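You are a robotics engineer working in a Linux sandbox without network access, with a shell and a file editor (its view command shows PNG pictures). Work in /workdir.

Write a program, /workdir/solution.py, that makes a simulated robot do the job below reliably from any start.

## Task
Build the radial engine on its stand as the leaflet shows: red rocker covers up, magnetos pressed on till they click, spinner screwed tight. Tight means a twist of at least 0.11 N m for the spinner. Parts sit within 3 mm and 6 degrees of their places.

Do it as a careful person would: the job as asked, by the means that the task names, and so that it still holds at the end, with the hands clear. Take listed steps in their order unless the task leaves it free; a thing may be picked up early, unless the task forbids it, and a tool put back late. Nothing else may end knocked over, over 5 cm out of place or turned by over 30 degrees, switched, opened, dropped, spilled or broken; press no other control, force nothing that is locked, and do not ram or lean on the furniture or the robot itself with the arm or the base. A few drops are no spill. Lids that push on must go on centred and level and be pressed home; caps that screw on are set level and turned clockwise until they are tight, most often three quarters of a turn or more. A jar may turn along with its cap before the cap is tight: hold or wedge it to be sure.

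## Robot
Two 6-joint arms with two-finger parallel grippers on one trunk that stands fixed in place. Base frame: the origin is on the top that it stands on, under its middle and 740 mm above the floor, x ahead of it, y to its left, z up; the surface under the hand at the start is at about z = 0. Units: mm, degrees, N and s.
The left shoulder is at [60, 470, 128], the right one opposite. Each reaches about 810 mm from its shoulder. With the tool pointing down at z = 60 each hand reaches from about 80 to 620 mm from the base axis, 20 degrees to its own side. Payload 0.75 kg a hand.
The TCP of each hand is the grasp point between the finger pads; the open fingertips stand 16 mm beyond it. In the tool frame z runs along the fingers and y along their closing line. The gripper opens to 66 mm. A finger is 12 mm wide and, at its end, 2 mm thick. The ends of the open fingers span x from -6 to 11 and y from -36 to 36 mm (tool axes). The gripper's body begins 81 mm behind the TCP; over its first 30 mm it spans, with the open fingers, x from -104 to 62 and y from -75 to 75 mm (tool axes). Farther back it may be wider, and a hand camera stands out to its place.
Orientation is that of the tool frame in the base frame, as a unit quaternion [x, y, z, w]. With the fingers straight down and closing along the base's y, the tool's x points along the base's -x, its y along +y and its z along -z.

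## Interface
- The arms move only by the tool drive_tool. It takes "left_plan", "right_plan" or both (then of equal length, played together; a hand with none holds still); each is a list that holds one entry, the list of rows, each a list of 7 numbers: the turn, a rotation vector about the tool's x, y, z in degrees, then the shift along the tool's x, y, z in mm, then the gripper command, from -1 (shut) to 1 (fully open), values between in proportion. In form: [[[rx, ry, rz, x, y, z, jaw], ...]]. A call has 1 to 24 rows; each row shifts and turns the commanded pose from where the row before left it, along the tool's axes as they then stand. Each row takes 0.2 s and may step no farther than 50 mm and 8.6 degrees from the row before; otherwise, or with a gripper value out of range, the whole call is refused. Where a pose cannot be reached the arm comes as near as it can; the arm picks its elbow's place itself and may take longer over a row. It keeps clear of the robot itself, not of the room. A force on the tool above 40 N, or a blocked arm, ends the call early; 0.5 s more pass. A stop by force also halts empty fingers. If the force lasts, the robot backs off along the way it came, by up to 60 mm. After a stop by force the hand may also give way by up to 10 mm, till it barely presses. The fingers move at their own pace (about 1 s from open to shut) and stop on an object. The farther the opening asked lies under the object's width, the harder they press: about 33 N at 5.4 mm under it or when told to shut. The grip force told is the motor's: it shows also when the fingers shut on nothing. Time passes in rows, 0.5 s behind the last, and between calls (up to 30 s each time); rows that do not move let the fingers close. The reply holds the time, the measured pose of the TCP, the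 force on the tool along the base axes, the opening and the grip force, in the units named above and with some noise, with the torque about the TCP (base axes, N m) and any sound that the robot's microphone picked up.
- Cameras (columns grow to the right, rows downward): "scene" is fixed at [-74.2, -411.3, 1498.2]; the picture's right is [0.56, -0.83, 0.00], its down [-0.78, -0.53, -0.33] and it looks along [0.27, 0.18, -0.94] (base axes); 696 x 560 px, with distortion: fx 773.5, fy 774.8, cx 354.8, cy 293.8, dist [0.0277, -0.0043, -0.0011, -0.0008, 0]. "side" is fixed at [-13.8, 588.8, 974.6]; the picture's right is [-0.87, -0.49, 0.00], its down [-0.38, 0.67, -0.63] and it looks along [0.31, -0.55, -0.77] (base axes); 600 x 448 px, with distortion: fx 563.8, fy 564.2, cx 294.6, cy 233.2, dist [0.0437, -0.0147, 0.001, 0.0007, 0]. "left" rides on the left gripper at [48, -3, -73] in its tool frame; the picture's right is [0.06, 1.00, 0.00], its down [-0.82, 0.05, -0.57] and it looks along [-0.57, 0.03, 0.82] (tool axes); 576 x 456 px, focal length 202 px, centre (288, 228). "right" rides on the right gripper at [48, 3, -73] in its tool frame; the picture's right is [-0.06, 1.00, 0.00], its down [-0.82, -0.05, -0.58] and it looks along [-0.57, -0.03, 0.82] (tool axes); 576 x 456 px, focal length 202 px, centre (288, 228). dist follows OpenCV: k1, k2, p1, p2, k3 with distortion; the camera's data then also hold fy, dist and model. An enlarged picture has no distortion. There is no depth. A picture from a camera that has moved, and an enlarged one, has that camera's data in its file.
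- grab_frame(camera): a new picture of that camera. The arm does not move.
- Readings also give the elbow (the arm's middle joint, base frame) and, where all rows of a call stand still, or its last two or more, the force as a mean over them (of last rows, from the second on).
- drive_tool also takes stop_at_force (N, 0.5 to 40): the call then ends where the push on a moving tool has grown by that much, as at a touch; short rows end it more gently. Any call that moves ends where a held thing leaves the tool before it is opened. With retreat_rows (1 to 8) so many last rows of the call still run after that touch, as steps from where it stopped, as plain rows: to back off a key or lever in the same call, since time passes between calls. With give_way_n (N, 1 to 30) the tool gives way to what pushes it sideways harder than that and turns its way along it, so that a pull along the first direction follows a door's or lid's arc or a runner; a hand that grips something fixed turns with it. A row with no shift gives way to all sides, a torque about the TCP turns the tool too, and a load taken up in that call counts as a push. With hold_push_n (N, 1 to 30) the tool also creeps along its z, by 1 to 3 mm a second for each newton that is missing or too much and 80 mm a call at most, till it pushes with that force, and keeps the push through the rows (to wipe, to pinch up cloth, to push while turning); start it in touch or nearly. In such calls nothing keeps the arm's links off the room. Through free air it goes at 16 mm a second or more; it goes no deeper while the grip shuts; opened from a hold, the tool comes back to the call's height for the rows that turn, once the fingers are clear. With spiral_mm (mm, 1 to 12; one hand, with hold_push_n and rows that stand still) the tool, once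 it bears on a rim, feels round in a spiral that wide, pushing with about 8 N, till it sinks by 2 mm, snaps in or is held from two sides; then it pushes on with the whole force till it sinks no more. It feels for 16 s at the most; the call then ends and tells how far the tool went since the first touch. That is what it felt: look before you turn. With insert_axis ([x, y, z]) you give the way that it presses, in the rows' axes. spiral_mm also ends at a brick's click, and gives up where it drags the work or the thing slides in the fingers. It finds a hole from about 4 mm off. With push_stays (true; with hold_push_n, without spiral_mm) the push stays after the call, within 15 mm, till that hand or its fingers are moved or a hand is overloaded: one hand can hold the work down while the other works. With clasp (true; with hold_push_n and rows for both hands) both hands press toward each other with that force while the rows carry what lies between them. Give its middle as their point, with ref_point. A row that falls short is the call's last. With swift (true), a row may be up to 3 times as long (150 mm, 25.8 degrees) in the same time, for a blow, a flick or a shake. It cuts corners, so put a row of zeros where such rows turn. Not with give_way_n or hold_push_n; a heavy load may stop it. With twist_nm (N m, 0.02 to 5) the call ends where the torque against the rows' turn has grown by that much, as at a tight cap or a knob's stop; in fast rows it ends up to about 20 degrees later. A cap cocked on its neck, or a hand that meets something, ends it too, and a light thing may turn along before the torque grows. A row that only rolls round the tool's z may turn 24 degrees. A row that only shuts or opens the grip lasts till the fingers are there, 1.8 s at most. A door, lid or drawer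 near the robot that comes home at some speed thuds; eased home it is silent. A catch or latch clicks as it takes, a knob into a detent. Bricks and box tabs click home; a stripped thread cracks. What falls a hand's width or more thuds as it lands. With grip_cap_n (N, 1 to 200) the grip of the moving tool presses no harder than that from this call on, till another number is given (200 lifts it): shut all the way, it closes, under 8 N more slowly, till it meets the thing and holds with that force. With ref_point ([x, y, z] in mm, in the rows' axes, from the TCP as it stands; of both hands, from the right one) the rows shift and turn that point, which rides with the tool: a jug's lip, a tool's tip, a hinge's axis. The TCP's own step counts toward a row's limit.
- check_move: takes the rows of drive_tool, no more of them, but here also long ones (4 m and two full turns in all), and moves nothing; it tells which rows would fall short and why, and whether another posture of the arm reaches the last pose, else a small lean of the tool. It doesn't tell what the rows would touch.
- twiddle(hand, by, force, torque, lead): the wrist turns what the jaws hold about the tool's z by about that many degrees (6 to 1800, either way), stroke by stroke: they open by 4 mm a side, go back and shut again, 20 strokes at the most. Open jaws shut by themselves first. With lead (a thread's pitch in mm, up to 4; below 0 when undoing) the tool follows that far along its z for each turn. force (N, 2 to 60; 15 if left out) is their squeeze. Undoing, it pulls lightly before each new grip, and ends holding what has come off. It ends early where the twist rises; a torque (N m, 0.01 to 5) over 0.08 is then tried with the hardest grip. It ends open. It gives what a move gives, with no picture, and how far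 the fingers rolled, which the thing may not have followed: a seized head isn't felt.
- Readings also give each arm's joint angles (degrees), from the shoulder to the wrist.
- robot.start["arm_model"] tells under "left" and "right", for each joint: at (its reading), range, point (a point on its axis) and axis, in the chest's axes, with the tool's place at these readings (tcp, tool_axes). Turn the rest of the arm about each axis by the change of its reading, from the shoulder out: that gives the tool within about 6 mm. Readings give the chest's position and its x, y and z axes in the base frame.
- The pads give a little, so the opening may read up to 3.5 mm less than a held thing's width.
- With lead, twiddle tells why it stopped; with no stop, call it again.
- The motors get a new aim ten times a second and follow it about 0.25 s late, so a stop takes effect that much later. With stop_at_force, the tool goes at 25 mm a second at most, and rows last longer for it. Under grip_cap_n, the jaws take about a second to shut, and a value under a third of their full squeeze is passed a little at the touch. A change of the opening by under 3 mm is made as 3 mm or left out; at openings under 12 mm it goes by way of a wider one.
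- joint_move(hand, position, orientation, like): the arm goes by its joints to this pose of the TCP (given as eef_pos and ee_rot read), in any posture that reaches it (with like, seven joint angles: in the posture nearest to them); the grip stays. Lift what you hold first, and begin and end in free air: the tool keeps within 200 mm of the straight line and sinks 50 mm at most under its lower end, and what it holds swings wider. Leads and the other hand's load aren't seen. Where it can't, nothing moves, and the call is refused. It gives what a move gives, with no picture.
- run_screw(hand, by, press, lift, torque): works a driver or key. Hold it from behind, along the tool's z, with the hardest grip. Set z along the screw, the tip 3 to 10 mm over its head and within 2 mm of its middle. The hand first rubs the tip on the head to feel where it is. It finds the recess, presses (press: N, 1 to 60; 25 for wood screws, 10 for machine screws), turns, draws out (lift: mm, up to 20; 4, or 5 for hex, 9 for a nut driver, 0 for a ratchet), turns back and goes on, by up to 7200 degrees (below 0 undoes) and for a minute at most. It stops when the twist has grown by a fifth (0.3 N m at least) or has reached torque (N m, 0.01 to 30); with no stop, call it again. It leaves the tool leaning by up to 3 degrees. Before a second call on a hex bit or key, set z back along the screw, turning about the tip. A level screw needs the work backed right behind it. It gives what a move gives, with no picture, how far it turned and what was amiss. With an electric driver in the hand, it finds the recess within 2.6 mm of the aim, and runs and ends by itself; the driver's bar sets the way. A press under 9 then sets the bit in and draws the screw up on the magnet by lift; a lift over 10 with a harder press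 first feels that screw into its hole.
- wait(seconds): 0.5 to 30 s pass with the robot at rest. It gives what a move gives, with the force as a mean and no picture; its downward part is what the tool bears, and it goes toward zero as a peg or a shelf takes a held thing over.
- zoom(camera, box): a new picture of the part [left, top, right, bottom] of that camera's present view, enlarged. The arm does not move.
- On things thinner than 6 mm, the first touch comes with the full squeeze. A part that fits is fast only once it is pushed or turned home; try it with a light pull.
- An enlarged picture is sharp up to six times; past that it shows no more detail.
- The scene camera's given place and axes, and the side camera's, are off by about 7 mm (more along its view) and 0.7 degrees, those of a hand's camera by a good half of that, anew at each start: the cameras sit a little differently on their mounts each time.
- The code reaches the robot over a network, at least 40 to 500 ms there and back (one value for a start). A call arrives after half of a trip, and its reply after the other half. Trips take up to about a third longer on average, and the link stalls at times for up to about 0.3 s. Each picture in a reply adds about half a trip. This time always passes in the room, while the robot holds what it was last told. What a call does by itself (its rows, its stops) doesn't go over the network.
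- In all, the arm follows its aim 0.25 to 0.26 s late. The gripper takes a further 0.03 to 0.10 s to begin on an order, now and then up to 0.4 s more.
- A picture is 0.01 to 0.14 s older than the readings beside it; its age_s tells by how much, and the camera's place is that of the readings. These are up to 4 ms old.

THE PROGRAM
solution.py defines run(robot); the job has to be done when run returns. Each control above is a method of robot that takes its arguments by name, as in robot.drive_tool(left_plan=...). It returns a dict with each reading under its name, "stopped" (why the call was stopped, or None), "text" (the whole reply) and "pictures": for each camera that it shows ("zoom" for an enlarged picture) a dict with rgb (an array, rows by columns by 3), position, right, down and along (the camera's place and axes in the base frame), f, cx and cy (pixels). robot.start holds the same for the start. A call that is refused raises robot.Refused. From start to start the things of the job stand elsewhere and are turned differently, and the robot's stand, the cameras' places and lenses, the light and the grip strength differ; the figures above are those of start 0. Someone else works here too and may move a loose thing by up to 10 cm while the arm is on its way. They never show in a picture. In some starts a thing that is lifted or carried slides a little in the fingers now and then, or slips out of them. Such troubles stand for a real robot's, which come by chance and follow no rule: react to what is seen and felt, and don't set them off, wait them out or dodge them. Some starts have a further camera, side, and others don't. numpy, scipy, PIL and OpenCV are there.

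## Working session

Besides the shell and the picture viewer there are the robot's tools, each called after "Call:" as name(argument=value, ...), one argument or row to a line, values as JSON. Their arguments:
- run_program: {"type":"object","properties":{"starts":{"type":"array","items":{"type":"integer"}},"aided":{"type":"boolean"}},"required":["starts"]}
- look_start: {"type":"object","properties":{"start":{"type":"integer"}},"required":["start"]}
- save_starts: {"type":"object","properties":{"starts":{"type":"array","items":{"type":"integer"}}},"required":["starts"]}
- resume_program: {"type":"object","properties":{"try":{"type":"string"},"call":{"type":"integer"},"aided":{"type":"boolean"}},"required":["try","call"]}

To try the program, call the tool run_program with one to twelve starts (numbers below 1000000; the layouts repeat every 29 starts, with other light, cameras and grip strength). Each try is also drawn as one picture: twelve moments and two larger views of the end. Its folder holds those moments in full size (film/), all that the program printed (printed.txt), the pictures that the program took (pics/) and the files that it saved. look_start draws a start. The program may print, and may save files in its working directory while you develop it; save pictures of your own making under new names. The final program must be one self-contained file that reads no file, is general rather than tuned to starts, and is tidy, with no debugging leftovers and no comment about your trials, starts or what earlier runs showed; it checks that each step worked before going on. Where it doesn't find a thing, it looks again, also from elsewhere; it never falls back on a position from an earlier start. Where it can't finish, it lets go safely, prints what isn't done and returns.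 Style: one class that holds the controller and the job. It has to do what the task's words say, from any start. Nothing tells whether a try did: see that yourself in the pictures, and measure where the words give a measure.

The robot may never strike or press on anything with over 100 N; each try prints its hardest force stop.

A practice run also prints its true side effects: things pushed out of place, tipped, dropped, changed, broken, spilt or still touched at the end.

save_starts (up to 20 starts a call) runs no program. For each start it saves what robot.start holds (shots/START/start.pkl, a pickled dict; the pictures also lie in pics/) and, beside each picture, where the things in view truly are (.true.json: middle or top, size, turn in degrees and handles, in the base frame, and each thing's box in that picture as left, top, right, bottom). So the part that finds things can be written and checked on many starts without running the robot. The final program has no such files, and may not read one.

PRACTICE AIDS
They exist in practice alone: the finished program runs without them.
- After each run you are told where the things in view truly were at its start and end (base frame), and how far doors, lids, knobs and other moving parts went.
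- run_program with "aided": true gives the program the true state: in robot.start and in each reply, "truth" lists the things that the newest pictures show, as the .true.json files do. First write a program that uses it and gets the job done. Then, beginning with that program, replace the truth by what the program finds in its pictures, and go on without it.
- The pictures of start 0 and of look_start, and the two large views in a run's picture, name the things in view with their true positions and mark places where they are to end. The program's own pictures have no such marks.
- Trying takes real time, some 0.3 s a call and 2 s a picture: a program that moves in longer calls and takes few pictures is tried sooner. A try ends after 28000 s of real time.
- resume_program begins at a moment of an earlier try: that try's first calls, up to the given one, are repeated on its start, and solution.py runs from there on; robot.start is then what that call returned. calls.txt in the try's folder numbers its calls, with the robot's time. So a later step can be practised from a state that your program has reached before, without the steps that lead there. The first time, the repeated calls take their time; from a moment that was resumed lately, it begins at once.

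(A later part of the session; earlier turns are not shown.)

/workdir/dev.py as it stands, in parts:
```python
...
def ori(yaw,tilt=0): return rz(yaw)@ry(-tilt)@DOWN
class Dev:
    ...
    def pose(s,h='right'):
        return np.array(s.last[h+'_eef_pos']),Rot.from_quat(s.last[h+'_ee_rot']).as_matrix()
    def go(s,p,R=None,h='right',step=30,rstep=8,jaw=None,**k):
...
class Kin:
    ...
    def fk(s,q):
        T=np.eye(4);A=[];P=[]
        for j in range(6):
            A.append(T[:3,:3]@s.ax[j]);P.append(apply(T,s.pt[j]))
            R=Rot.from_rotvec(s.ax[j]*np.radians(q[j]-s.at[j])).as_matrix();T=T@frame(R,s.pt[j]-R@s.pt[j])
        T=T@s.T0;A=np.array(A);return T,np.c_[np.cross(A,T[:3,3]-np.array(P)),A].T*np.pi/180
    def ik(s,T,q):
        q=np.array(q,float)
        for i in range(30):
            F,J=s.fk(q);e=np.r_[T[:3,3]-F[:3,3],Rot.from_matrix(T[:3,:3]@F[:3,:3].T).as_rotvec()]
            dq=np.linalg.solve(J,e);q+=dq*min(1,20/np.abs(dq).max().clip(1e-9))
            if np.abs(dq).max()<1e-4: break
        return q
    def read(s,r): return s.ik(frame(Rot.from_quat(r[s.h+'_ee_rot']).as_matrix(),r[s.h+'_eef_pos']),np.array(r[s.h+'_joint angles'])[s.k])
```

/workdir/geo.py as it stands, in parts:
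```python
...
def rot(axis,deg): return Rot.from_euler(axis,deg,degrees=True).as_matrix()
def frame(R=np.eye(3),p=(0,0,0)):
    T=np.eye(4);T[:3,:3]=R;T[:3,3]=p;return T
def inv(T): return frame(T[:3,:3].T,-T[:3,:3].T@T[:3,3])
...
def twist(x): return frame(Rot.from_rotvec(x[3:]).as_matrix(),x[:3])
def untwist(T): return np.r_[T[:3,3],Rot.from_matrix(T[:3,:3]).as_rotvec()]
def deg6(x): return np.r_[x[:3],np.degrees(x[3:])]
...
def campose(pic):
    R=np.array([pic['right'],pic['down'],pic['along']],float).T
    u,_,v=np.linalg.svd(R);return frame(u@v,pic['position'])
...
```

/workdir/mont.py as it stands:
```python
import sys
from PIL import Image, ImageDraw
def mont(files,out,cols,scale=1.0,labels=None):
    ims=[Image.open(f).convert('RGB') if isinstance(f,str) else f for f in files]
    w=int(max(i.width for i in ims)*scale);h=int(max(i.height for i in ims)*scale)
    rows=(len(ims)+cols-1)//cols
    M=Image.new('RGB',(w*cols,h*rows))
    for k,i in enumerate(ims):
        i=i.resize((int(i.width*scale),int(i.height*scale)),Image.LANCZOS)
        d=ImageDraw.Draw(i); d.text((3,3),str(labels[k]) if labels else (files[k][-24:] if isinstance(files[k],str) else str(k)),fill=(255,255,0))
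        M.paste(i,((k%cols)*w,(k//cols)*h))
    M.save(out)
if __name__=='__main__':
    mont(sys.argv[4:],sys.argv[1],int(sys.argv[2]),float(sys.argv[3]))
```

View /workdir/v/a.png

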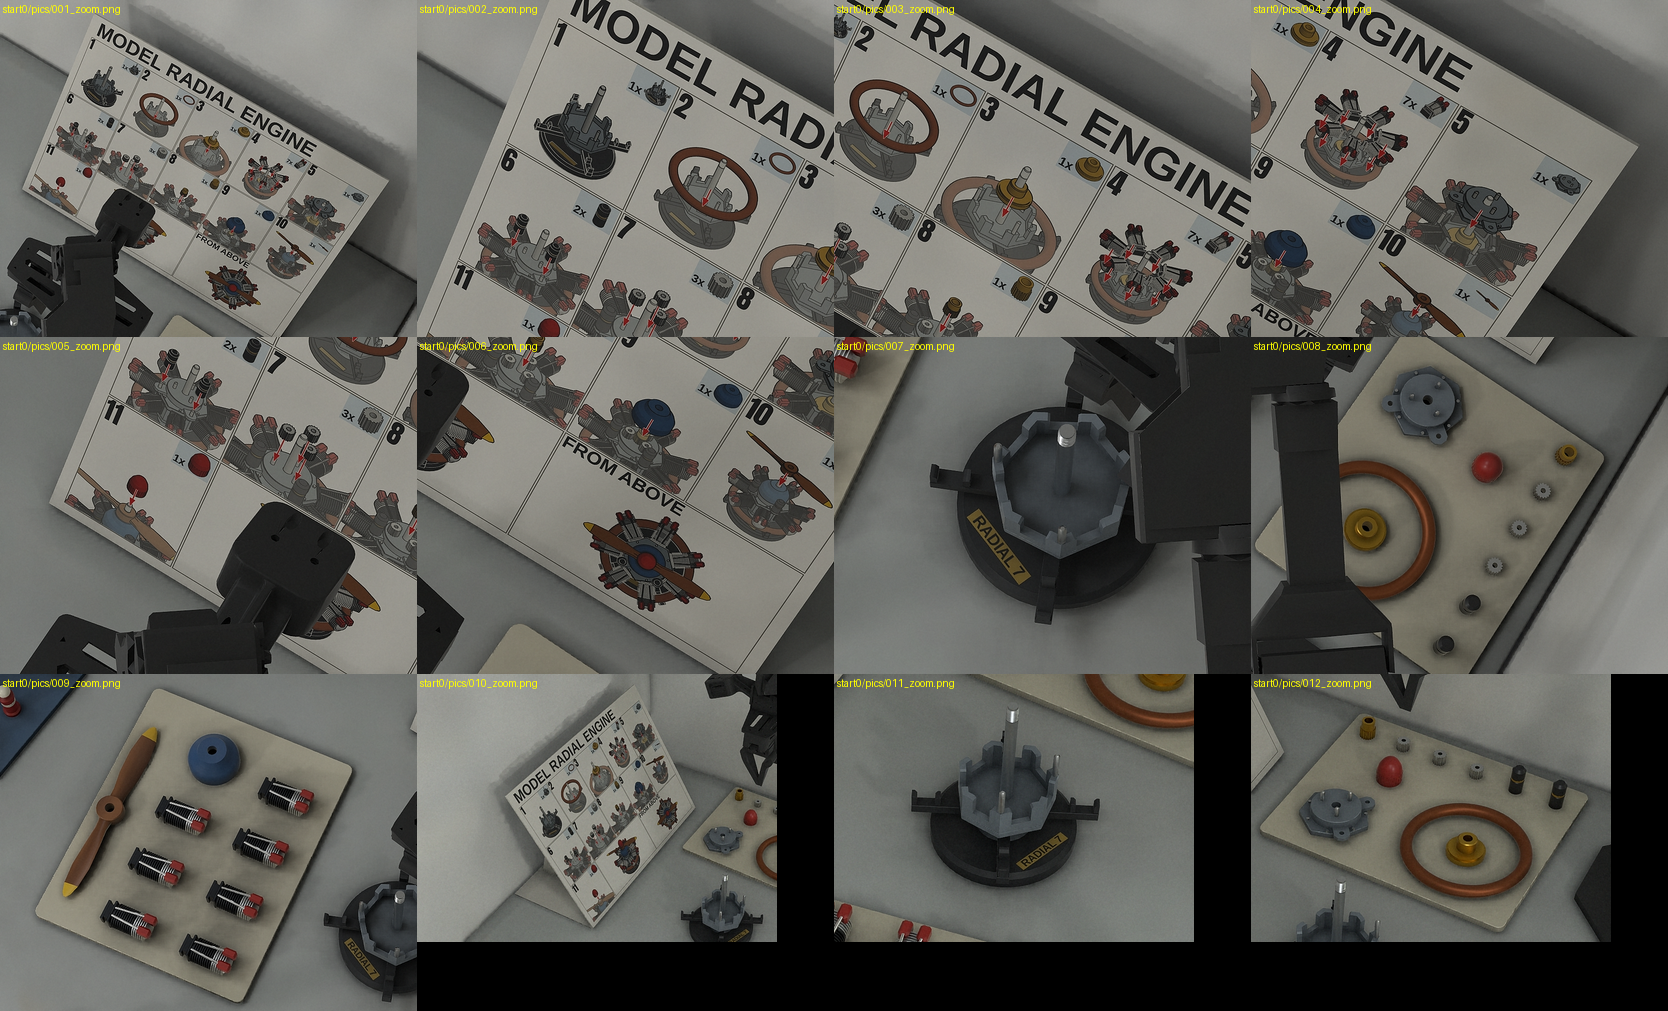

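View /workdir/v/b.png

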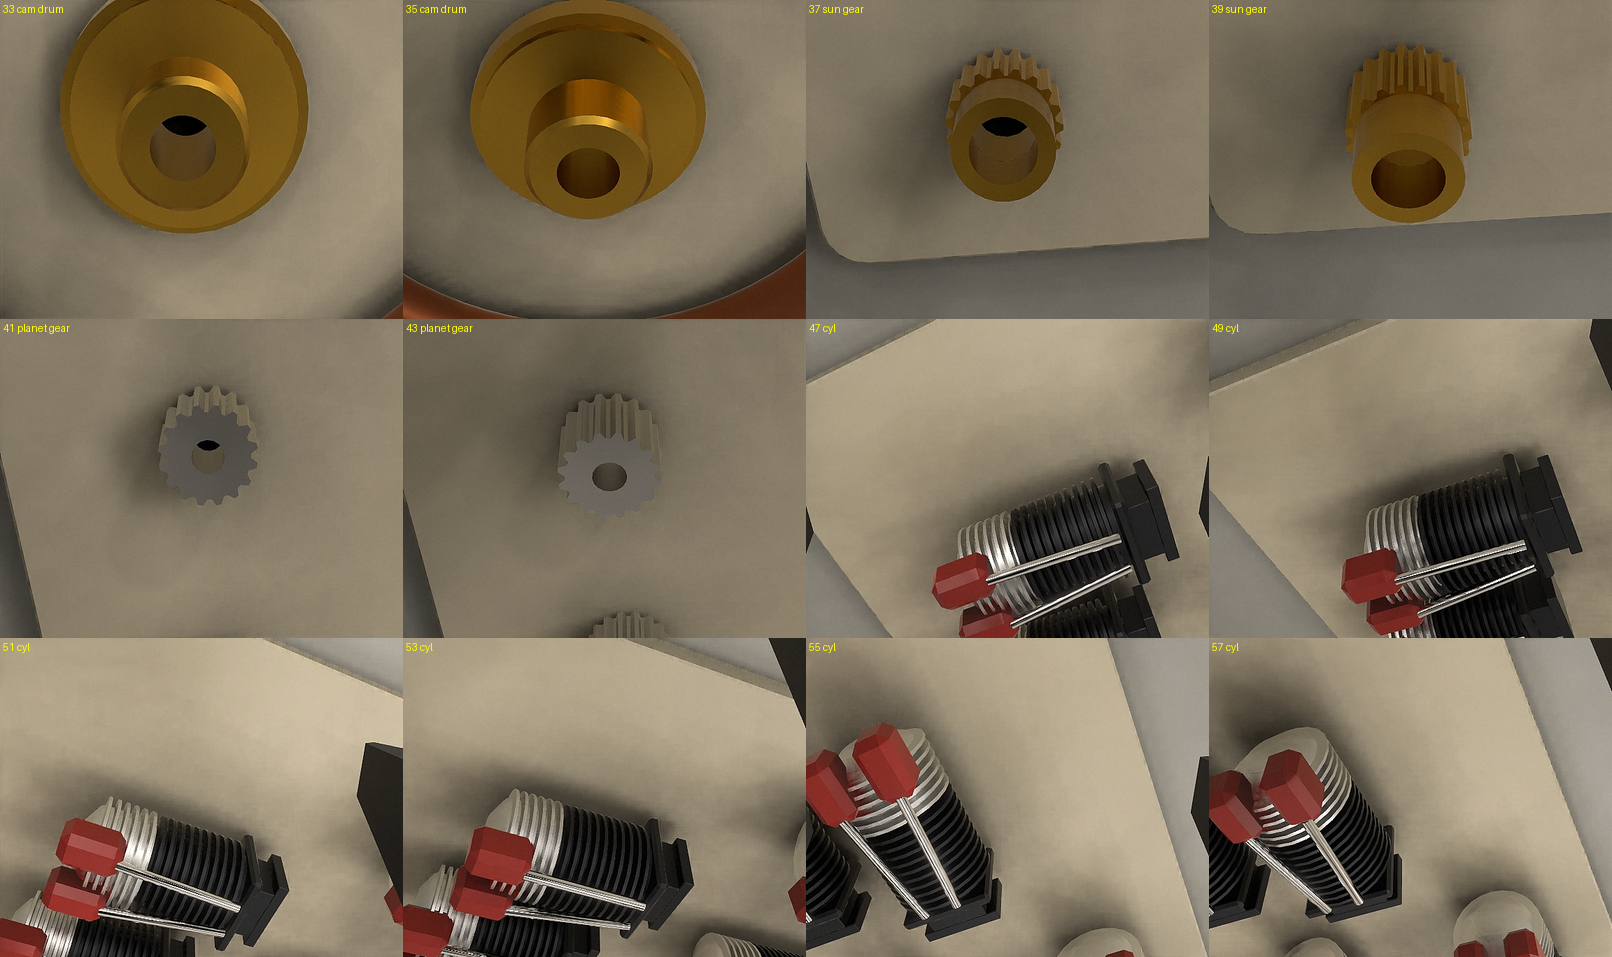

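```bash
cd /workdir; cat solution.py; cat > solution.py <<'E'
import sys; sys.path.insert(0,'/workdir')
from dev import *
def run(robot):
    d=Dev(robot);K=Kin(robot.start)
    d.go([340,-230,240],ori(20));d.go([340,-230,200],ori(20))
    def show(tag):
        p,R=d.pose();q=K.read(d.last);qc=K.ik(frame(d.cmd['right'][1],d.cmd['right'][0]),q)
        print(tag,d.last['t'],p,'cmd-p',d.cmd['right'][0]-p,'qc-q',qc-q,d.last['right_ft_force'])
    show('arr')
    for i in range(5): d.go(d.cmd['right'][0]);show('zero')
    for i in range(2): d.last=robot.wait(seconds=5);show('wait')
    for ax,n in ((2,-1),(0,1),(0,-1),(1,1),(1,-1)):
        for i in range(12):
            p=d.cmd['right'][0].copy();p[ax]+=0.5*n;d.go(p);show(f'{ax} {n}')
    print(d.last['text'])
E
```

```text
import sys; sys.path.insert(0,'/workdir')
from dev import *
def run(robot):
    d=Dev(robot);K=Kin(robot.start);out=[]
    d.go([330,330,300],ori(0),h='left')
    for p,yaw in(([300,-200,200],30),([430,-160,180],120)):
        d.go(p,ori(yaw));q0=K.ik(frame(ori(yaw),p),K.read(d.last))
        seq=np.r_[np.arange(0,1.01,.1),np.arange(.9,-1.01,-.1),np.arange(-.9,1.01,.1)]
        for a in seq:
            qc=q0+a*np.array([1,1,1,2,2,2]);T=K.fk(qc)[0];d.go(T[:3,3],T[:3,:3]);r=d.last
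            tau=K.fk(qc)[1].T@np.r_[np.array(r['right_ft_force'])/1000,r['right_wrist_torque']]*180/np.pi
            out.append(np.r_[qc-q0,K.read(r)-q0,np.array(r['right_joint angles'])[K.k]-q0,tau])
    np.save('fr.npy',out)
```

Call:
run_program(
  starts=[24],
  aided=true,
)

```text
start 24: the program ran to its end; ended at 75 s after 69 calls; force stops 0; side effects: none; picture: runs/008_start24/film.png
truly, at the start (base frame, mm): engine stand middle [341.0, -196.0, 75.0], turned -104.0 degrees; exhaust ring middle [282.0, -373.0, 15.0], turned -90.0 degrees; cam drum middle [282.0, -373.0, 20.0], turned -90.0 degrees; engine cylinder middle [190.0, -12.0, 24.0], turned -76.0 degrees; engine cylinder middle [168.0, 80.0, 24.0], turned -76.0 degrees; engine cylinder middle [255.0, 4.0, 24.0], turned -76.0 degrees; engine cylinder middle [232.0, 95.0, 24.0], turned -76.0 degrees; engine cylinder middle [319.0, 20.0, 24.0], turned -76.0 degrees; engine cylinder middle [296.0, 111.0, 24.0], turned -76.0 degrees; engine cylinder middle [383.0, 36.0, 24.0], turned -76.0 degrees; front crankcase middle [432.0, -351.0, 23.0], turned -90.0 degrees; planet gear middle [329.0, -501.0, 14.0], turned -90.0 degrees; planet gear middle [377.0, -501.0, 14.0], turned -90.0 degrees; planet gear middle [425.0, -501.0, 14.0], turned -90.0 degrees; sun gear middle [473.0, -500.0, 19.0], turned -90.0 degrees; nose case middle [371.0, 131.0, 24.0], turned -76.0 degrees
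truly, at the end (base frame, mm): engine stand middle [341.0, -196.0, 75.0], turned -104.0 degrees; exhaust ring middle [282.0, -373.0, 15.0], turned -90.0 degrees; cam drum middle [282.0, -373.0, 20.0], turned -90.0 degrees; engine cylinder middle [190.0, -12.0, 24.0], turned -76.0 degrees; engine cylinder middle [168.0, 80.0, 24.0], turned -76.0 degrees; engine cylinder middle [255.0, 4.0, 24.0], turned -76.0 degrees; engine cylinder middle [232.0, 95.0, 24.0], turned -76.0 degrees; engine cylinder middle [319.0, 20.0, 24.0], turned -76.0 degrees; engine cylinder middle [296.0, 111.0, 24.0], turned -76.0 degrees; engine cylinder middle [383.0, 36.0, 24.0], turned -76.0 degrees; front crankcase middle [432.0, -351.0, 23.0], turned -90.0 degrees; planet gear middle [329.0, -501.0, 14.0], turned -90.0 degrees; planet gear middle [377.0, -501.0, 14.0], turned -90.0 degrees; planet gear middle [425.0, -501.0, 14.0], turned -90.0 degrees; sun gear middle [473.0, -500.0, 19.0], turned -90.0 degrees; nose case middle [371.0, 131.0, 24.0], turned -76.0 degrees
4, -4.6]
1 1 62.0 [ 340.  -226.8  193.1] cmd-p [0.  1.8 0.9] qc-q [ 0.19  0.1  -0.3   0.04  0.04  0.22] [-5.6, -5.1, -4.4]
1 1 62.9 [ 340.  -226.7  193.2] cmd-p [0.  2.2 0.8] qc-q [ 0.23  0.15 -0.34  0.04  0.03  0.27] [-4.3, -4.8, -3.0]
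1 1 63.8 [ 339.3 -225.5  193.7] cmd-p [0.7 1.5 0.3] qc-q [ 0.08  0.18 -0.28  0.04 -0.06  0.11] [-6.8, -6.2, -3.2]
1 -1 64.7 [ 339.4 -225.4  193.8] cmd-p [0.6 0.9 0.2] qc-q [ 0.02  0.09 -0.15  0.04 -0.1   0.05] [-7.0, -5.3, -3.2]
1 -1 65.7 [ 339.5 -225.3  193.9] cmd-p [0.5 0.3 0.1] qc-q [-0.07  0.07 -0.1   0.1  -0.02 -0.04] [-2.4, -2.1, -0.9]
1 -1 66.6 [ 339.6 -225.2  193.9] cmd-p [ 0.4 -0.3  0.1] qc-q [-0.13 -0.02  0.01  0.1  -0.05 -0.1 ] [-3.8, -3.9, -1.2]
1 -1 67.5 [ 339.6 -225.2  194. ] cmd-p [ 0.4 -0.8  0. ] qc-q [-0.19 -0.08  0.1   0.1  -0.08 -0.16] [-1.6, -0.9, -0.4]
1 -1 68.5 [ 340.2 -225.7  193.9] cmd-p [-0.2 -0.8  0.1] qc-q [-0.13 -0.17  0.19  0.1  -0.08 -0.1 ] [-1.7, -1.0, -1.6]
1 -1 69.4 [ 340.2 -225.7  193.9] cmd-p [-0.2 -1.3  0.1] qc-q [-0.18 -0.23  0.27  0.1  -0.1  -0.16] [3.0, 2.3, 1.8]
1 -1 70.4 [ 340.1 -225.8  193.8] cmd-p [-0.1 -1.7  0.2] qc-q [-0.24 -0.27  0.29  0.1  -0.09 -0.22] [2.8, 2.4, 1.4]
1 -1 71.3 [ 341.  -226.8  193.7] cmd-p [-1.  -1.2  0.3] qc-q [-0.09 -0.33  0.36  0.1  -0.08 -0.07] [5.1, 4.2, 3.0]
1 -1 72.2 [ 340.6 -227.3  193.2] cmd-p [-0.6 -1.2  0.8] qc-q [-0.1  -0.35  0.28  0.04 -0.09 -0.07] [6.7, 6.4, 3.3]
1 -1 73.3 [ 340.5 -227.4  193. ] cmd-p [-0.5 -1.6  1. ] qc-q [-0.13 -0.45  0.37 -0.02 -0.17 -0.09] [5.8, 6.0, 2.8]
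1 -1 74.2 [ 340.4 -227.5  193. ] cmd-p [-0.4 -2.   1. ] qc-q [-0.18 -0.49  0.42 -0.02 -0.18 -0.15] [3.5, 3.2, 1.8]
1 -1 75.2 [ 340.9 -227.7  192.9] cmd-p [-0.9 -2.3  1.1] qc-q [-0.17 -0.6   0.53 -0.02 -0.19 -0.13] [6.7, 6.4, 3.5]
t: 75.2
left_eef_pos: [350.5, 32.6, 224.0]
left_ee_rot: [0.003, 1.0, 0.007, -0.006]
left_ft_force: [0.3, -1.4, 0.5]
left_wrist_torque: [0.04, -0.02, 0.03]
left_grip_width: 65.9
left_finger_force: 0.0
left_joint angles: [56.4, 48.8, 0.0, 12.7, 0.2, 119.5, 56.0]
left_elbow: [207.1, 248.8, 280.8]
right_eef_pos: [340.9, -227.7, 192.9]
right_ee_rot: [-0.174, 0.985, -0.001, -0.002]
right_ft_force: [6.7, 6.4, 3.5]
right_wrist_torque: [-0.07, 0.07, -0.04]
right_grip_width: 65.9
right_finger_force: 0.1
right_joint angles: [40.8, 2.7, 0.0, 93.5, -0.1, 84.1, 20.8]
right_elbow: [116.1, -422.0, 425.1]
right joints allow a turn about the tool's z of: [150.0, -190.0]
chest position: [-0.1, 0.0, 128.0]
chest axes: [[1.0, 0.0, 0.0], [0.0, 1.0, 0.0], [0.0, 0.0, 1.0]]
```

```bash
cd /workdir; head -52 runs/008_start24/printed.txt; python3 -c "
import pickle
for s in (0,1,2,24):
    st=pickle.load(open(f'shots/{s}/start.pkl','rb'));print(st['left_eef_pos'],st['right_eef_pos'],list(st.keys()) if s==0 else '')"
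```

```text
arr 2.4 [ 341.1 -229.9  203.7] cmd-p [-1.1 -0.1 -3.7] qc-q [ 0.06  0.12  0.56  0.08 -0.33 -0.14] [1.5, 0.0, 5.4]
zero 3.4 [ 340.9 -230.   203.2] cmd-p [-0.9  0.  -3.2] qc-q [ 0.05  0.15  0.42  0.08 -0.22 -0.15] [0.5, -0.1, 4.1]
zero 4.3 [ 340.9 -230.   203. ] cmd-p [-0.9  0.  -3. ] qc-q [ 0.05  0.15  0.39  0.08 -0.18 -0.15] [0.6, 0.2, 4.2]
zero 5.2 [ 340.8 -230.   202.8] cmd-p [-0.8  0.  -2.8] qc-q [ 0.04  0.16  0.34  0.08 -0.14 -0.16] [0.9, 0.2, 4.4]
zero 6.2 [ 340.8 -229.8  202.5] cmd-p [-0.8 -0.2 -2.5] qc-q [ 0.02  0.13  0.31  0.08 -0.09 -0.18] [0.2, -0.2, 3.0]
zero 7.1 [ 340.7 -229.8  202.4] cmd-p [-0.7 -0.2 -2.4] qc-q [-0.05  0.11  0.33  0.18 -0.14 -0.25] [0.2, -0.2, 2.6]
wait 12.8 [ 340.5 -229.9  201.5] cmd-p [-0.5 -0.1 -1.5] qc-q [-0.02  0.07  0.2   0.12 -0.07 -0.22] [-0.5, -1.1, 2.2]
wait 18.6 [ 340.4 -229.9  201. ] cmd-p [-0.4 -0.1 -1. ] qc-q [-0.03  0.08  0.1   0.12  0.02 -0.12] [-1.1, -1.1, 1.4]
2 -1 19.5 [ 340.4 -229.8  200.8] cmd-p [-0.4 -0.2 -1.3] qc-q [-0.05  0.07  0.16  0.12 -0.04 -0.13] [-0.3, 0.0, 1.3]
2 -1 20.4 [ 340.5 -229.7  200.7] cmd-p [-0.5 -0.3 -1.7] qc-q [-0.05  0.05  0.26  0.12 -0.12 -0.14] [0.0, -0.9, 1.7]
2 -1 21.3 [ 340.5 -229.7  200.6] cmd-p [-0.5 -0.3 -2.1] qc-q [-0.05  0.06  0.33  0.12 -0.19 -0.14] [-0.7, -1.3, 2.6]
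2 -1 22.4 [ 340.6 -229.5  200.4] cmd-p [-0.6 -0.5 -2.4] qc-q [-0.06  0.02  0.43  0.12 -0.26 -0.15] [2.8, 2.2, 3.7]
2 -1 23.4 [ 340.5 -229.6  200.3] cmd-p [-0.5 -0.4 -2.8] qc-q [-0.06  0.06  0.47  0.12 -0.33 -0.15] [0.9, 0.9, 4.2]
2 -1 24.3 [ 340.6 -229.7  200.2] cmd-p [-0.6 -0.3 -3.2] qc-q [-0.04  0.06  0.54  0.12 -0.4  -0.13] [1.6, 1.0, 3.9]
2 -1 25.2 [ 340.9 -229.6  199.7] cmd-p [-0.9 -0.4 -3.2] qc-q [-0.05  0.07  0.52  0.18 -0.3  -0.14] [2.7, 1.3, 4.6]
2 -1 26.1 [ 340.8 -229.6  199.5] cmd-p [-0.8 -0.4 -3.5] qc-q [-0.06  0.09  0.56  0.18 -0.35 -0.15] [2.4, 1.4, 3.4]
2 -1 27.1 [ 340.6 -229.8  198.2] cmd-p [-0.6 -0.2 -2.7] qc-q [-0.03  0.07  0.43  0.12 -0.3  -0.11] [3.4, 3.4, 4.2]
2 -1 28.0 [ 340.7 -229.7  198. ] cmd-p [-0.7 -0.3 -3. ] qc-q [-0.06  0.11  0.44  0.18 -0.25 -0.15] [2.6, 3.1, 4.2]
2 -1 28.9 [ 340.7 -229.8  197.8] cmd-p [-0.7 -0.2 -3.3] qc-q [-0.02  0.07  0.55  0.12 -0.42 -0.1 ] [1.4, 1.4, 4.6]
2 -1 29.8 [ 341.  -229.5  196.9] cmd-p [-1.  -0.5 -2.9] qc-q [ 0.03  0.02  0.53  0.02 -0.3  -0.05] [1.7, 1.5, 4.8]
0 1 30.7 [ 341.  -229.5  196.7] cmd-p [-0.5 -0.5 -2.7] qc-q [-0.07  0.05  0.46  0.12 -0.31 -0.05] [-1.1, -0.7, 2.4]
0 1 31.6 [ 341.  -229.6  196.6] cmd-p [ 0.  -0.4 -2.6] qc-q [-0.11  0.13  0.34  0.12 -0.27 -0.09] [-0.6, -1.2, 1.9]
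0 1 32.5 [ 340.8 -229.6  196. ] cmd-p [ 0.7 -0.4 -2. ] qc-q [-0.18  0.22  0.11  0.12 -0.13 -0.16] [-3.8, -4.0, -0.1]
0 1 33.5 [ 340.8 -229.6  196. ] cmd-p [ 1.2 -0.4 -2. ] qc-q [-0.23  0.29  0.02  0.12 -0.12 -0.21] [-2.8, -2.5, 1.1]
0 1 34.4 [ 341.3 -229.9  195.5] cmd-p [ 1.2 -0.1 -1.5] qc-q [-0.16  0.25 -0.03  0.06 -0.13 -0.13] [-5.1, -4.1, -0.9]
0 1 35.4 [ 341.9 -230.1  195.2] cmd-p [ 1.1  0.1 -1.2] qc-q [-0.13  0.26 -0.09  0.06 -0.07 -0.1 ] [-4.5, -3.2, -0.3]
0 1 36.3 [ 342.3 -230.4  195.1] cmd-p [ 1.2  0.4 -1.1] qc-q [-0.1   0.31 -0.17  0.06 -0.04 -0.07] [-4.4, -3.3, -0.7]
0 1 37.2 [ 342.5 -230.3  194.4] cmd-p [ 1.5  0.3 -0.4] qc-q [-0.17  0.22 -0.2   0.1  -0.08 -0.14] [-7.8, -6.8, -4.3]
0 1 38.2 [ 342.6 -230.2  194.6] cmd-p [ 1.9  0.2 -0.6] qc-q [-0.22  0.27 -0.22  0.1  -0.11 -0.19] [-7.3, -5.9, -4.8]
0 1 39.3 [ 344.3 -230.5  194.5] cmd-p [ 0.7  0.5 -0.5] qc-q [-0.06  0.13 -0.07  0.1  -0.12 -0.04] [-8.1, -6.8, -4.8]
0 1 40.3 [ 344.4 -230.4  194.6] cmd-p [ 1.1  0.4 -0.6] qc-q [-0.09  0.28 -0.24  0.06  0.05 -0.06] [-7.5, -5.3, -4.8]
0 1 41.2 [ 344.5 -230.3  194.7] cmd-p [ 1.5  0.3 -0.7] qc-q [-0.14  0.33 -0.28  0.06  0.05 -0.11] [-7.6, -6.7, -4.0]
0 -1 42.2 [ 344.6 -230.8  194.7] cmd-p [ 0.9  0.8 -0.7] qc-q [-0.03  0.31 -0.25  0.06  0.04  0.  ] [-5.3, -4.6, -1.9]
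0 -1 43.1 [ 344.7 -230.8  194.8] cmd-p [ 0.3  0.8 -0.8] qc-q [ 0.03  0.22 -0.12  0.06  0.    0.06] [-4.9, -2.8, -1.3]
0 -1 44.0 [ 344.7 -230.8  194.8] cmd-p [-0.2  0.8 -0.8] qc-q [ 0.08  0.15 -0.03  0.06 -0.02  0.11] [-3.1, -3.0, -0.1]
0 -1 44.9 [ 344.7 -230.7  194.8] cmd-p [-0.7  0.7 -0.8] qc-q [ 0.12  0.06  0.07  0.06 -0.04  0.15] [0.6, -0.4, 0.8]
0 -1 45.9 [ 344.7 -230.7  194.7] cmd-p [-1.2  0.7 -0.7] qc-q [ 0.17 -0.01  0.15  0.06 -0.04  0.2 ] [1.4, 1.0, 1.6]
0 -1 46.8 [ 344.6 -230.7  194.6] cmd-p [-1.6  0.7 -0.6] qc-q [ 0.21 -0.07  0.2   0.06 -0.03  0.24] [1.6, 0.5, 1.0]
0 -1 47.7 [ 344.6 -230.7  194.6] cmd-p [-2.1  0.7 -0.6] qc-q [ 0.26 -0.14  0.29  0.06 -0.05  0.29] [1.8, 0.7, 1.1]
0 -1 48.7 [ 344.1 -229.6  194.4] cmd-p [-2.1 -0.4 -0.4] qc-q [ 0.13 -0.28  0.42  0.06 -0.05  0.16] [2.5, 2.7, 3.1]
0 -1 49.7 [ 344.1 -229.6  194.3] cmd-p [-2.6 -0.4 -0.3] qc-q [ 0.16 -0.45  0.62  0.1  -0.23  0.19] [2.7, 3.1, 1.6]
0 -1 50.6 [ 343.3 -229.   194.5] cmd-p [-2.3 -1.  -0.5] qc-q [ 0.06 -0.48  0.69  0.1  -0.27  0.09] [3.7, 2.5, 2.8]
0 -1 51.5 [ 343.2 -229.   194.4] cmd-p [-2.7 -1.  -0.4] qc-q [ 0.1  -0.54  0.75  0.1  -0.27  0.13] [4.2, 3.0, 2.4]
0 -1 52.5 [ 342.3 -229.3  193.1] cmd-p [-2.3 -0.7  0.9] qc-q [ 0.16 -0.6   0.57 -0.02 -0.23  0.2 ] [8.2, 5.1, 3.0]
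1 1 53.4 [ 342.2 -229.3  193.1] cmd-p [-2.2 -0.2  0.9] qc-q [ 0.21 -0.52  0.48 -0.02 -0.21  0.24] [4.6, 2.2, 2.6]
1 1 54.4 [ 341.5 -228.6  193. ] cmd-p [-1.5 -0.4  1. ] qc-q [ 0.11 -0.45  0.37 -0.02 -0.17  0.15] [6.4, 4.1, 3.3]
1 1 55.3 [ 341.4 -228.6  192.9] cmd-p [-1.4  0.1  1.1] qc-q [ 0.16 -0.38  0.26 -0.02 -0.14  0.2 ] [5.1, 3.9, 2.9]
1 1 56.3 [ 341.3 -228.5  192.9] cmd-p [-1.3  0.5  1.1] qc-q [ 0.2  -0.31  0.18 -0.02 -0.12  0.24] [3.3, 1.9, 0.8]
1 1 57.2 [ 341.  -228.2  192.9] cmd-p [-1.   0.7  1.1] qc-q [ 0.19 -0.25  0.09 -0.02 -0.1   0.23] [0.0, -0.5, -0.7]
1 1 58.2 [ 340.6 -227.6  193. ] cmd-p [-0.6  0.6  1. ] qc-q [ 0.14 -0.2   0.06 -0.02 -0.11  0.18] [-1.2, -1.7, -1.3]
1 1 59.1 [ 340.6 -227.6  193.1] cmd-p [-0.6  1.1  0.9] qc-q [ 0.2  -0.14 -0.   -0.02 -0.12  0.24] [-0.6, -0.3, 0.1]
1 1 60.1 [ 339.9 -227.   192.9] cmd-p [0.1 1.  1.1] qc-q [ 0.09  0.01 -0.23  0.04  0.06  0.12] [-4.0, -4.0, -2.9]
[395.4, 469.4, 202.9] [312.1, -278.3, 336.2] ['stopped', 'text', 't', 'left_eef_pos', 'left_ee_rot', 'left_ft_force', 'left_wrist_torque', 'left_grip_width', 'left_finger_force', 'left_joint angles', 'left_elbow', 'right_eef_pos', 'right_ee_rot', 'right_ft_force', 'right_wrist_torque', 'right_grip_width', 'right_finger_force', 'right_joint angles', 'right_elbow', 'chest position', 'chest axes', 'pictures', 'arm_model']
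[395.2, 470.7, 202.9] [305.2, -331.2, 310.7] 
[349.6, 44.6, 223.3] [412.9, -378.8, 266.6] 
[350.9, 32.2, 223.2] [335.1, -249.5, 249.1] 
```

```bash
cd /workdir; cat > t6.py <<'E'
from models import *
import pickle
from dev import Kin
from scipy.optimize import least_squares
A=pickle.load(open('runs/005_start12/log.pkl','rb'));st=pickle.load(open('shots/12/start.pkl','rb'));K=Kin(st)
def nominal(h):
    s=1 if h=='right' else -1
    return campose(dict(position=[47.8,2.9*s,-72.3],right=[-.0603*s,.9982,0],down=np.cross([-.5735,-.0347*s,.8184],[-.0603*s,.9982,0]),along=[-.5735,-.0347*s,.8184]))
N=nominal('right');obs=[]
def find(v): return [a for a in A if a['pic']['rgb'].shape==v['pic']['rgb'].shape and (a['pic']['rgb']==v['pic']['rgb']).all()][0]
for k,(f,z) in enumerate((('stand2',0),('cover1',8),('drum1',8),('planet1',8))):
    d=pickle.load(open(f'v/{f}.pkl','rb'))
    for v in d[1]:
        try: a=find(v)
        except IndexError: continue
        obs.append((k,z,K.read(a['read']),v['T']))
print(len(obs))
def grav(q):
    T,J=K.fk(q);return J[2]*180/np.pi/500
def res(x,full=False,ns=1):
    r=[]
    for k,z,q,T in obs:
        F=K.fk(q+x[:6]+x[6:12]*grav(q))[0]@N@twist(x[12:18])@T;o=x[18+3*k:21+3*k]
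        e=untwist(inv(frame(rot('z',o[2]),[o[0],o[1],z]))@F);e[:3]+=np.cross(e[3:],[0,0,70 if k==0 else 15])
        e=deg6(e)
        if k>1: e[5]=0
        r.append(e if full else e/[.3,.3,.4,.15,.15,.15]/(1 if k<2 else 3))
    return np.array(r) if full else np.r_[np.ravel(r),x[:6]/2,x[6:12]/2*ns,x[12:15]/3,x[15:18]/.005]
x=np.zeros(30)
for k in range(4):
    o=[o for o in obs if o[0]==k][0];F=K.fk(o[2])[0]@N@o[3];x[18+3*k:21+3*k]=F[0,3],F[1,3],np.degrees(np.arctan2(F[1,0],F[0,0]))
for ns in(1,100):
    s=least_squares(res,x,kwargs=dict(ns=ns),x_scale='jac');x=s.x;print(x[:6],x[6:12],deg6(x[12:18]),x[18:]);print(np.c_[res(x,True),[o[2] for o in obs]])
E
python3 t6.py
```

```text
20
[-0.    0.69 -0.72 -0.57 -1.47  1.25] [ 0.    0.28 -0.59 -0.12  0.19  0.  ] [ 0.83  2.41  3.29 -0.21 -0.04 -0.  ] [ 410.58 -199.95 -111.32  405.63 -383.96  -89.88  253.96 -406.25 -166.64  300.99 -534.95  -86.96]
[[   0.2     0.02    0.32   -0.07   -0.09    0.     40.     12.3    80.18    0.03   87.55   40.18]
 [   0.18   -0.15    0.03   -0.1    -0.13    0.02   37.76   12.33   81.87    0.04   86.54  -11.98]
 [  -0.4     0.44    0.47    0.1     0.09   -0.29   36.09   13.55   79.36   -0.18   87.2   -63.6 ]
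 [   0.08   -0.17   -0.01   -0.14   -0.09    0.01   35.96   17.19   74.19   -0.01   88.93 -113.95]
 [  -0.12   -0.01   -0.2    -0.09    0.03   -0.04   37.52   12.63   81.91    0.05   86.31  -12.69]
 [   0.14    0.11   -0.15   -0.01   -0.08    0.06   40.75   15.4    76.7     0.     88.     90.51]
 [  -0.02   -0.05    0.26   -0.03    0.02   -0.04   40.04   18.44   72.26    0.03   89.38  139.66]
 [   0.02   -0.17   -0.23   -0.05   -0.11    0.12   38.44   17.     75.73   -0.04   88.68   38.74]
 [  -0.38    0.02    0.17   -0.04   -0.02    0.11   48.14    2.42   95.1     0.01   83.41   48.09]
 [  -0.05   -0.11    0.62    0.02    0.01   -0.03   47.27    2.03  111.83   -0.31   65.85   37.71]
 [   0.33    0.07    0.33    0.01   -0.06    0.08   48.89    4.11  120.12   -0.35   55.48   39.29]
 [  -0.19   -0.32   -0.79    0.49    0.07   -0.06   15.17   -4.11  100.26    0.14   84.34   15.45]
 [  -0.11   -0.02   -0.24    0.09    0.1    -0.02   15.08    1.58  114.49    0.2    63.69   15.3 ]
 [  -0.1     0.61   -0.01    0.01   -0.04   -0.02   16.95   -2.    124.6     0.13   58.14   17.07]
 [   0.32   -0.32   -0.37   -0.17   -0.35   -0.04    9.78    0.69  120.97    0.09   58.41  -50.06]
 [   0.07    0.04   -0.51   -0.03    0.13    0.13   21.13    2.14  114.92    0.07   63.11   81.15]
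 [  -0.25   -0.3     1.16   -0.02   -0.02    0.     18.93  -23.89  141.13    0.3    62.48   18.98]
 [   0.25    0.3     1.59    0.11    0.01    0.     21.59  -26.35  149.3     0.33   57.12   21.37]
 [  -0.15    0.28   -0.36   -0.16   -0.08    0.    -14.89  -14.42  133.43    0.62   61.18  -15.12]
 [   0.15   -0.28    0.32   -0.39   -0.03    0.    -16.83  -16.6   142.06    0.67   55.12  -17.14]]
[ 0.    0.36 -0.37 -0.57 -1.38  1.21] [-0.  0. -0. -0.  0.  0.] [ 0.82  2.03  3.82 -0.21 -0.04 -0.01] [ 410.24 -200.22 -111.28  405.19 -384.08  -89.84  253.65 -406.36 -131.69  300.58 -534.83  -86.21]
[[   0.21    0.01    0.35   -0.08   -0.1     0.01   40.     12.3    80.18    0.03   87.55   40.18]
 [   0.19   -0.16    0.05   -0.1    -0.14    0.02   37.76   12.33   81.87    0.04   86.54  -11.98]
 [  -0.41    0.45    0.48    0.1     0.08   -0.29   36.09   13.55   79.36   -0.18   87.2   -63.6 ]
 [   0.06   -0.16   -0.05   -0.14   -0.1     0.01   35.96   17.19   74.19   -0.01   88.93 -113.95]
 [  -0.1    -0.02   -0.18   -0.09    0.02   -0.04   37.52   12.63   81.91    0.05   86.31  -12.69]
 [   0.13    0.09   -0.17   -0.03   -0.09    0.06   40.75   15.4    76.7     0.     88.     90.51]
 [  -0.04   -0.06    0.21   -0.04    0.01   -0.04   40.04   18.44   72.26    0.03   89.38  139.66]
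 [   0.06   -0.2    -0.28   -0.07   -0.13    0.12   38.44   17.     75.73   -0.04   88.68   38.74]
 [  -0.4     0.05    0.3    -0.04    0.      0.11   48.14    2.42   95.1     0.01   83.41   48.09]
 [  -0.09   -0.08    0.65    0.02    0.02   -0.03   47.27    2.03  111.83   -0.31   65.85   37.71]
 [   0.37    0.08    0.22    0.01   -0.08    0.08   48.89    4.11  120.12   -0.35   55.48   39.29]
 [  -0.19   -0.27   -0.61    0.53    0.08   -0.06   15.17   -4.11  100.26    0.14   84.34   15.45]
 [  -0.1     0.01   -0.22    0.09    0.1    -0.02   15.08    1.58  114.49    0.2    63.69   15.3 ]
 [  -0.08    0.55   -0.06    0.01   -0.04   -0.02   16.95   -2.    124.6     0.13   58.14   17.07]
 [   0.29   -0.36   -0.41   -0.17   -0.36   -0.04    9.78    0.69  120.97    0.09   58.41  -50.06]
 [   0.09    0.07   -0.51   -0.03    0.13    0.13   21.13    2.14  114.92    0.07   63.11   81.15]
 [  -0.4    -0.09    1.1     0.03    0.04    0.     18.93  -23.89  141.13    0.3    62.48   18.98]
 [   0.4     0.09    1.43    0.16    0.03    0.     21.59  -26.35  149.3     0.33   57.12   21.37]
 [  -0.11    0.32   -0.38   -0.11   -0.09    0.    -14.89  -14.42  133.43    0.62   61.18  -15.12]
 [   0.11   -0.32    0.2    -0.35   -0.05    0.    -16.83  -16.6   142.06    0.67   55.12  -17.14]]
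```

```bash
cd /workdir; cat > t7.py <<'E'
import pickle,json,numpy as np,cv2,sys
from PIL import Image
from mont import mont
def rect(pic,z,res=1.6):
    xs=np.arange(750,-50,-res);ys=np.arange(350,-800,-res);Y,X=np.meshgrid(ys,xs)
    d=np.stack([X,Y,X*0+z],-1)-pic['position'];c=np.stack([d@pic[k] for k in('right','down','along')],-1)
    u,_=cv2.projectPoints(c.reshape(-1,3),np.zeros(3),np.zeros(3),np.array([[pic['f'],0,pic['cx']],[0,pic.get('fy',pic['f']),pic['cy']],[0,0,1]]),np.array(pic.get('dist',[0]*5),float))
    u=u.reshape(*X.shape,2).astype(np.float32);im=cv2.remap(pic['rgb'],u[...,0],u[...,1],cv2.INTER_LINEAR)
    for x in range(0,750,100): im[int((750-x)/res),::6]=(0,255,0)
    for y in range(-700,350,100): im[::6,int((350-y)/res)]=(0,255,0)
    return im
ims=[]
for s in eval(sys.argv[1]):
    st=pickle.load(open(f'shots/{s}/start.pkl','rb'));ims.append(Image.fromarray(rect(st['pictures']['scene'],0)))
mont(ims,'v/a.png',3,.8,eval(sys.argv[1]))
for s in range(29):
    st=pickle.load(open(f'shots/{s}/start.pkl','rb'));print(s,st['pictures']['scene']['position'],st['pictures']['side']['position'],st['left_eef_pos'],st['right_eef_pos'])
E
python3 t7.py "[0,1,2,3,4,5,6,7,8]"
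```

```text
0 [ -74.2 -411.3 1498.2] [-13.8 588.8 974.6] [395.4, 469.4, 202.9] [312.1, -278.3, 336.2]
1 [ -27.8  146.1 1163. ] [-222.9  629.4  794.5] [395.2, 470.7, 202.9] [305.2, -331.2, 310.7]
2 [  23.2  -57.2 1033.1] [-395.9  399.7 1048.9] [349.6, 44.6, 223.3] [412.9, -378.8, 266.6]
3 [  82.6 -394.7 1098.4] [-367.3  554.8 1087.3] [288.8, 5.2, 223.4] [308.1, -339.2, 270.0]
4 [ 105.2 -198.4 1102. ] [-119.5  470.4 1225.6] [284.2, 48.6, 274.9] [339.1, -242.9, 260.2]
5 [-125.4  169.  1133.8] [-171.9  708.2  785.5] [395.3, 470.5, 202.9] [296.9, -293.9, 323.9]
6 [ 566.6 -264.8 1025.3] [ 26.5 294.5 896.3] [287.4, 19.5, 223.4] [329.0, -257.6, 270.8]
7 [  90.7 -243.9 1081.4] [-122.4  341.9  845. ] [344.1, 73.5, 223.2] [280.3, -215.4, 295.8]
8 [  53.4 -216.9 1083.9] [-255.1  347.8  744.4] [348.1, 54.9, 223.8] [353.3, -221.6, 225.6]
9 [  99.1 -360.8 1082.8] [-247.1  364.   775.2] [350.7, 36.0, 223.7] [313.7, -276.7, 331.4]
10 [  68.6 -400.  1051.6] [-264.7  381.3  688.6] [350.8, 35.9, 223.4] [282.2, -213.2, 311.2]
11 [   1.4  150.8 1154.2] [-220.5  743.2 1190.9] [396.4, 469.5, 243.6] [348.4, -296.8, 248.7]
12 [  29.1   59.8 1043.7] [ 500.3  660.9 1095.1] [348.7, 48.7, 223.9] [312.3, -277.3, 252.2]
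13 [  56.1 -429.9 1017.4] [-249.6  424.5  611.6] [344.3, 75.1, 244.8] [354.4, -219.8, 225.6]
14 [ -85.7  157.6 1140.7] [-297.   592.6  768.9] [397.0, 470.7, 297.3] [316.1, -355.9, 302.9]
15 [  29.3 -165.5 1052.8] [-381.6  491.1  989.4] [288.1, 6.5, 223.2] [360.7, -445.8, 322.8]
16 [  44.7 -386.5 1076.9] [-443.8  650.1  905.3] [350.6, 32.8, 219.5] [376.5, -263.5, 225.1]
17 [ -80.5  -90.7 1183.3] [-248.7  599.3  835.6] [395.5, 470.6, 203.6] [324.8, -419.2, 335.2]
18 [ 113.2 -342.8 1053.2] [-92.  305.3 842.3] [344.8, 73.4, 252.6] [341.7, -239.9, 253.1]
19 [ 254.1 -245.4 1418.7] [-167.2  420.1  721. ] [343.4, 75.6, 223.8] [284.1, -210.2, 293.8]
20 [ 556.2 -213.5 1007.7] [-386.3  536.6 1501.5] [285.1, 46.1, 262.9] [271.5, -226.4, 316.5]
21 [ -86.4 -112.7 1029.1] [-360.2  437.4 1080.9] [288.4, 2.3, 223.8] [360.1, -409.7, 301.5]
22 [   4.   -60.7 1021.9] [528.6 382.9 767.1] [288.2, 2.9, 223.5] [317.1, -373.2, 290.4]
23 [  39.9 -390.5 1057.9] [602.7 373.8 829.7] [349.6, 47.3, 223.1] [271.2, -226.9, 310.7]
24 [ -29.3   27.3 1059.1] [-240.8  680.5 1038.4] [350.9, 32.2, 223.2] [335.1, -249.5, 249.1]
25 [ -55.3 -445.4 1397.6] [-113.2  300.7  907.5] [350.6, 39.9, 223.3] [327.8, -259.2, 249.7]
26 [ 375.8 -338.  1427.4] [ -9.1 353.1 853.3] [349.0, 50.0, 223.8] [431.5, -388.9, 225.9]
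27 [-206.4  -17.3 1356.7] [-261.6  395.1  709.7] [350.4, 38.8, 223.1] [322.8, -264.8, 259.0]
28 [  43.8  -94.5 1067.2] [-409.9  511.6 1039.1] [349.9, 41.3, 223.4] [369.6, -350.1, 292.4]
```

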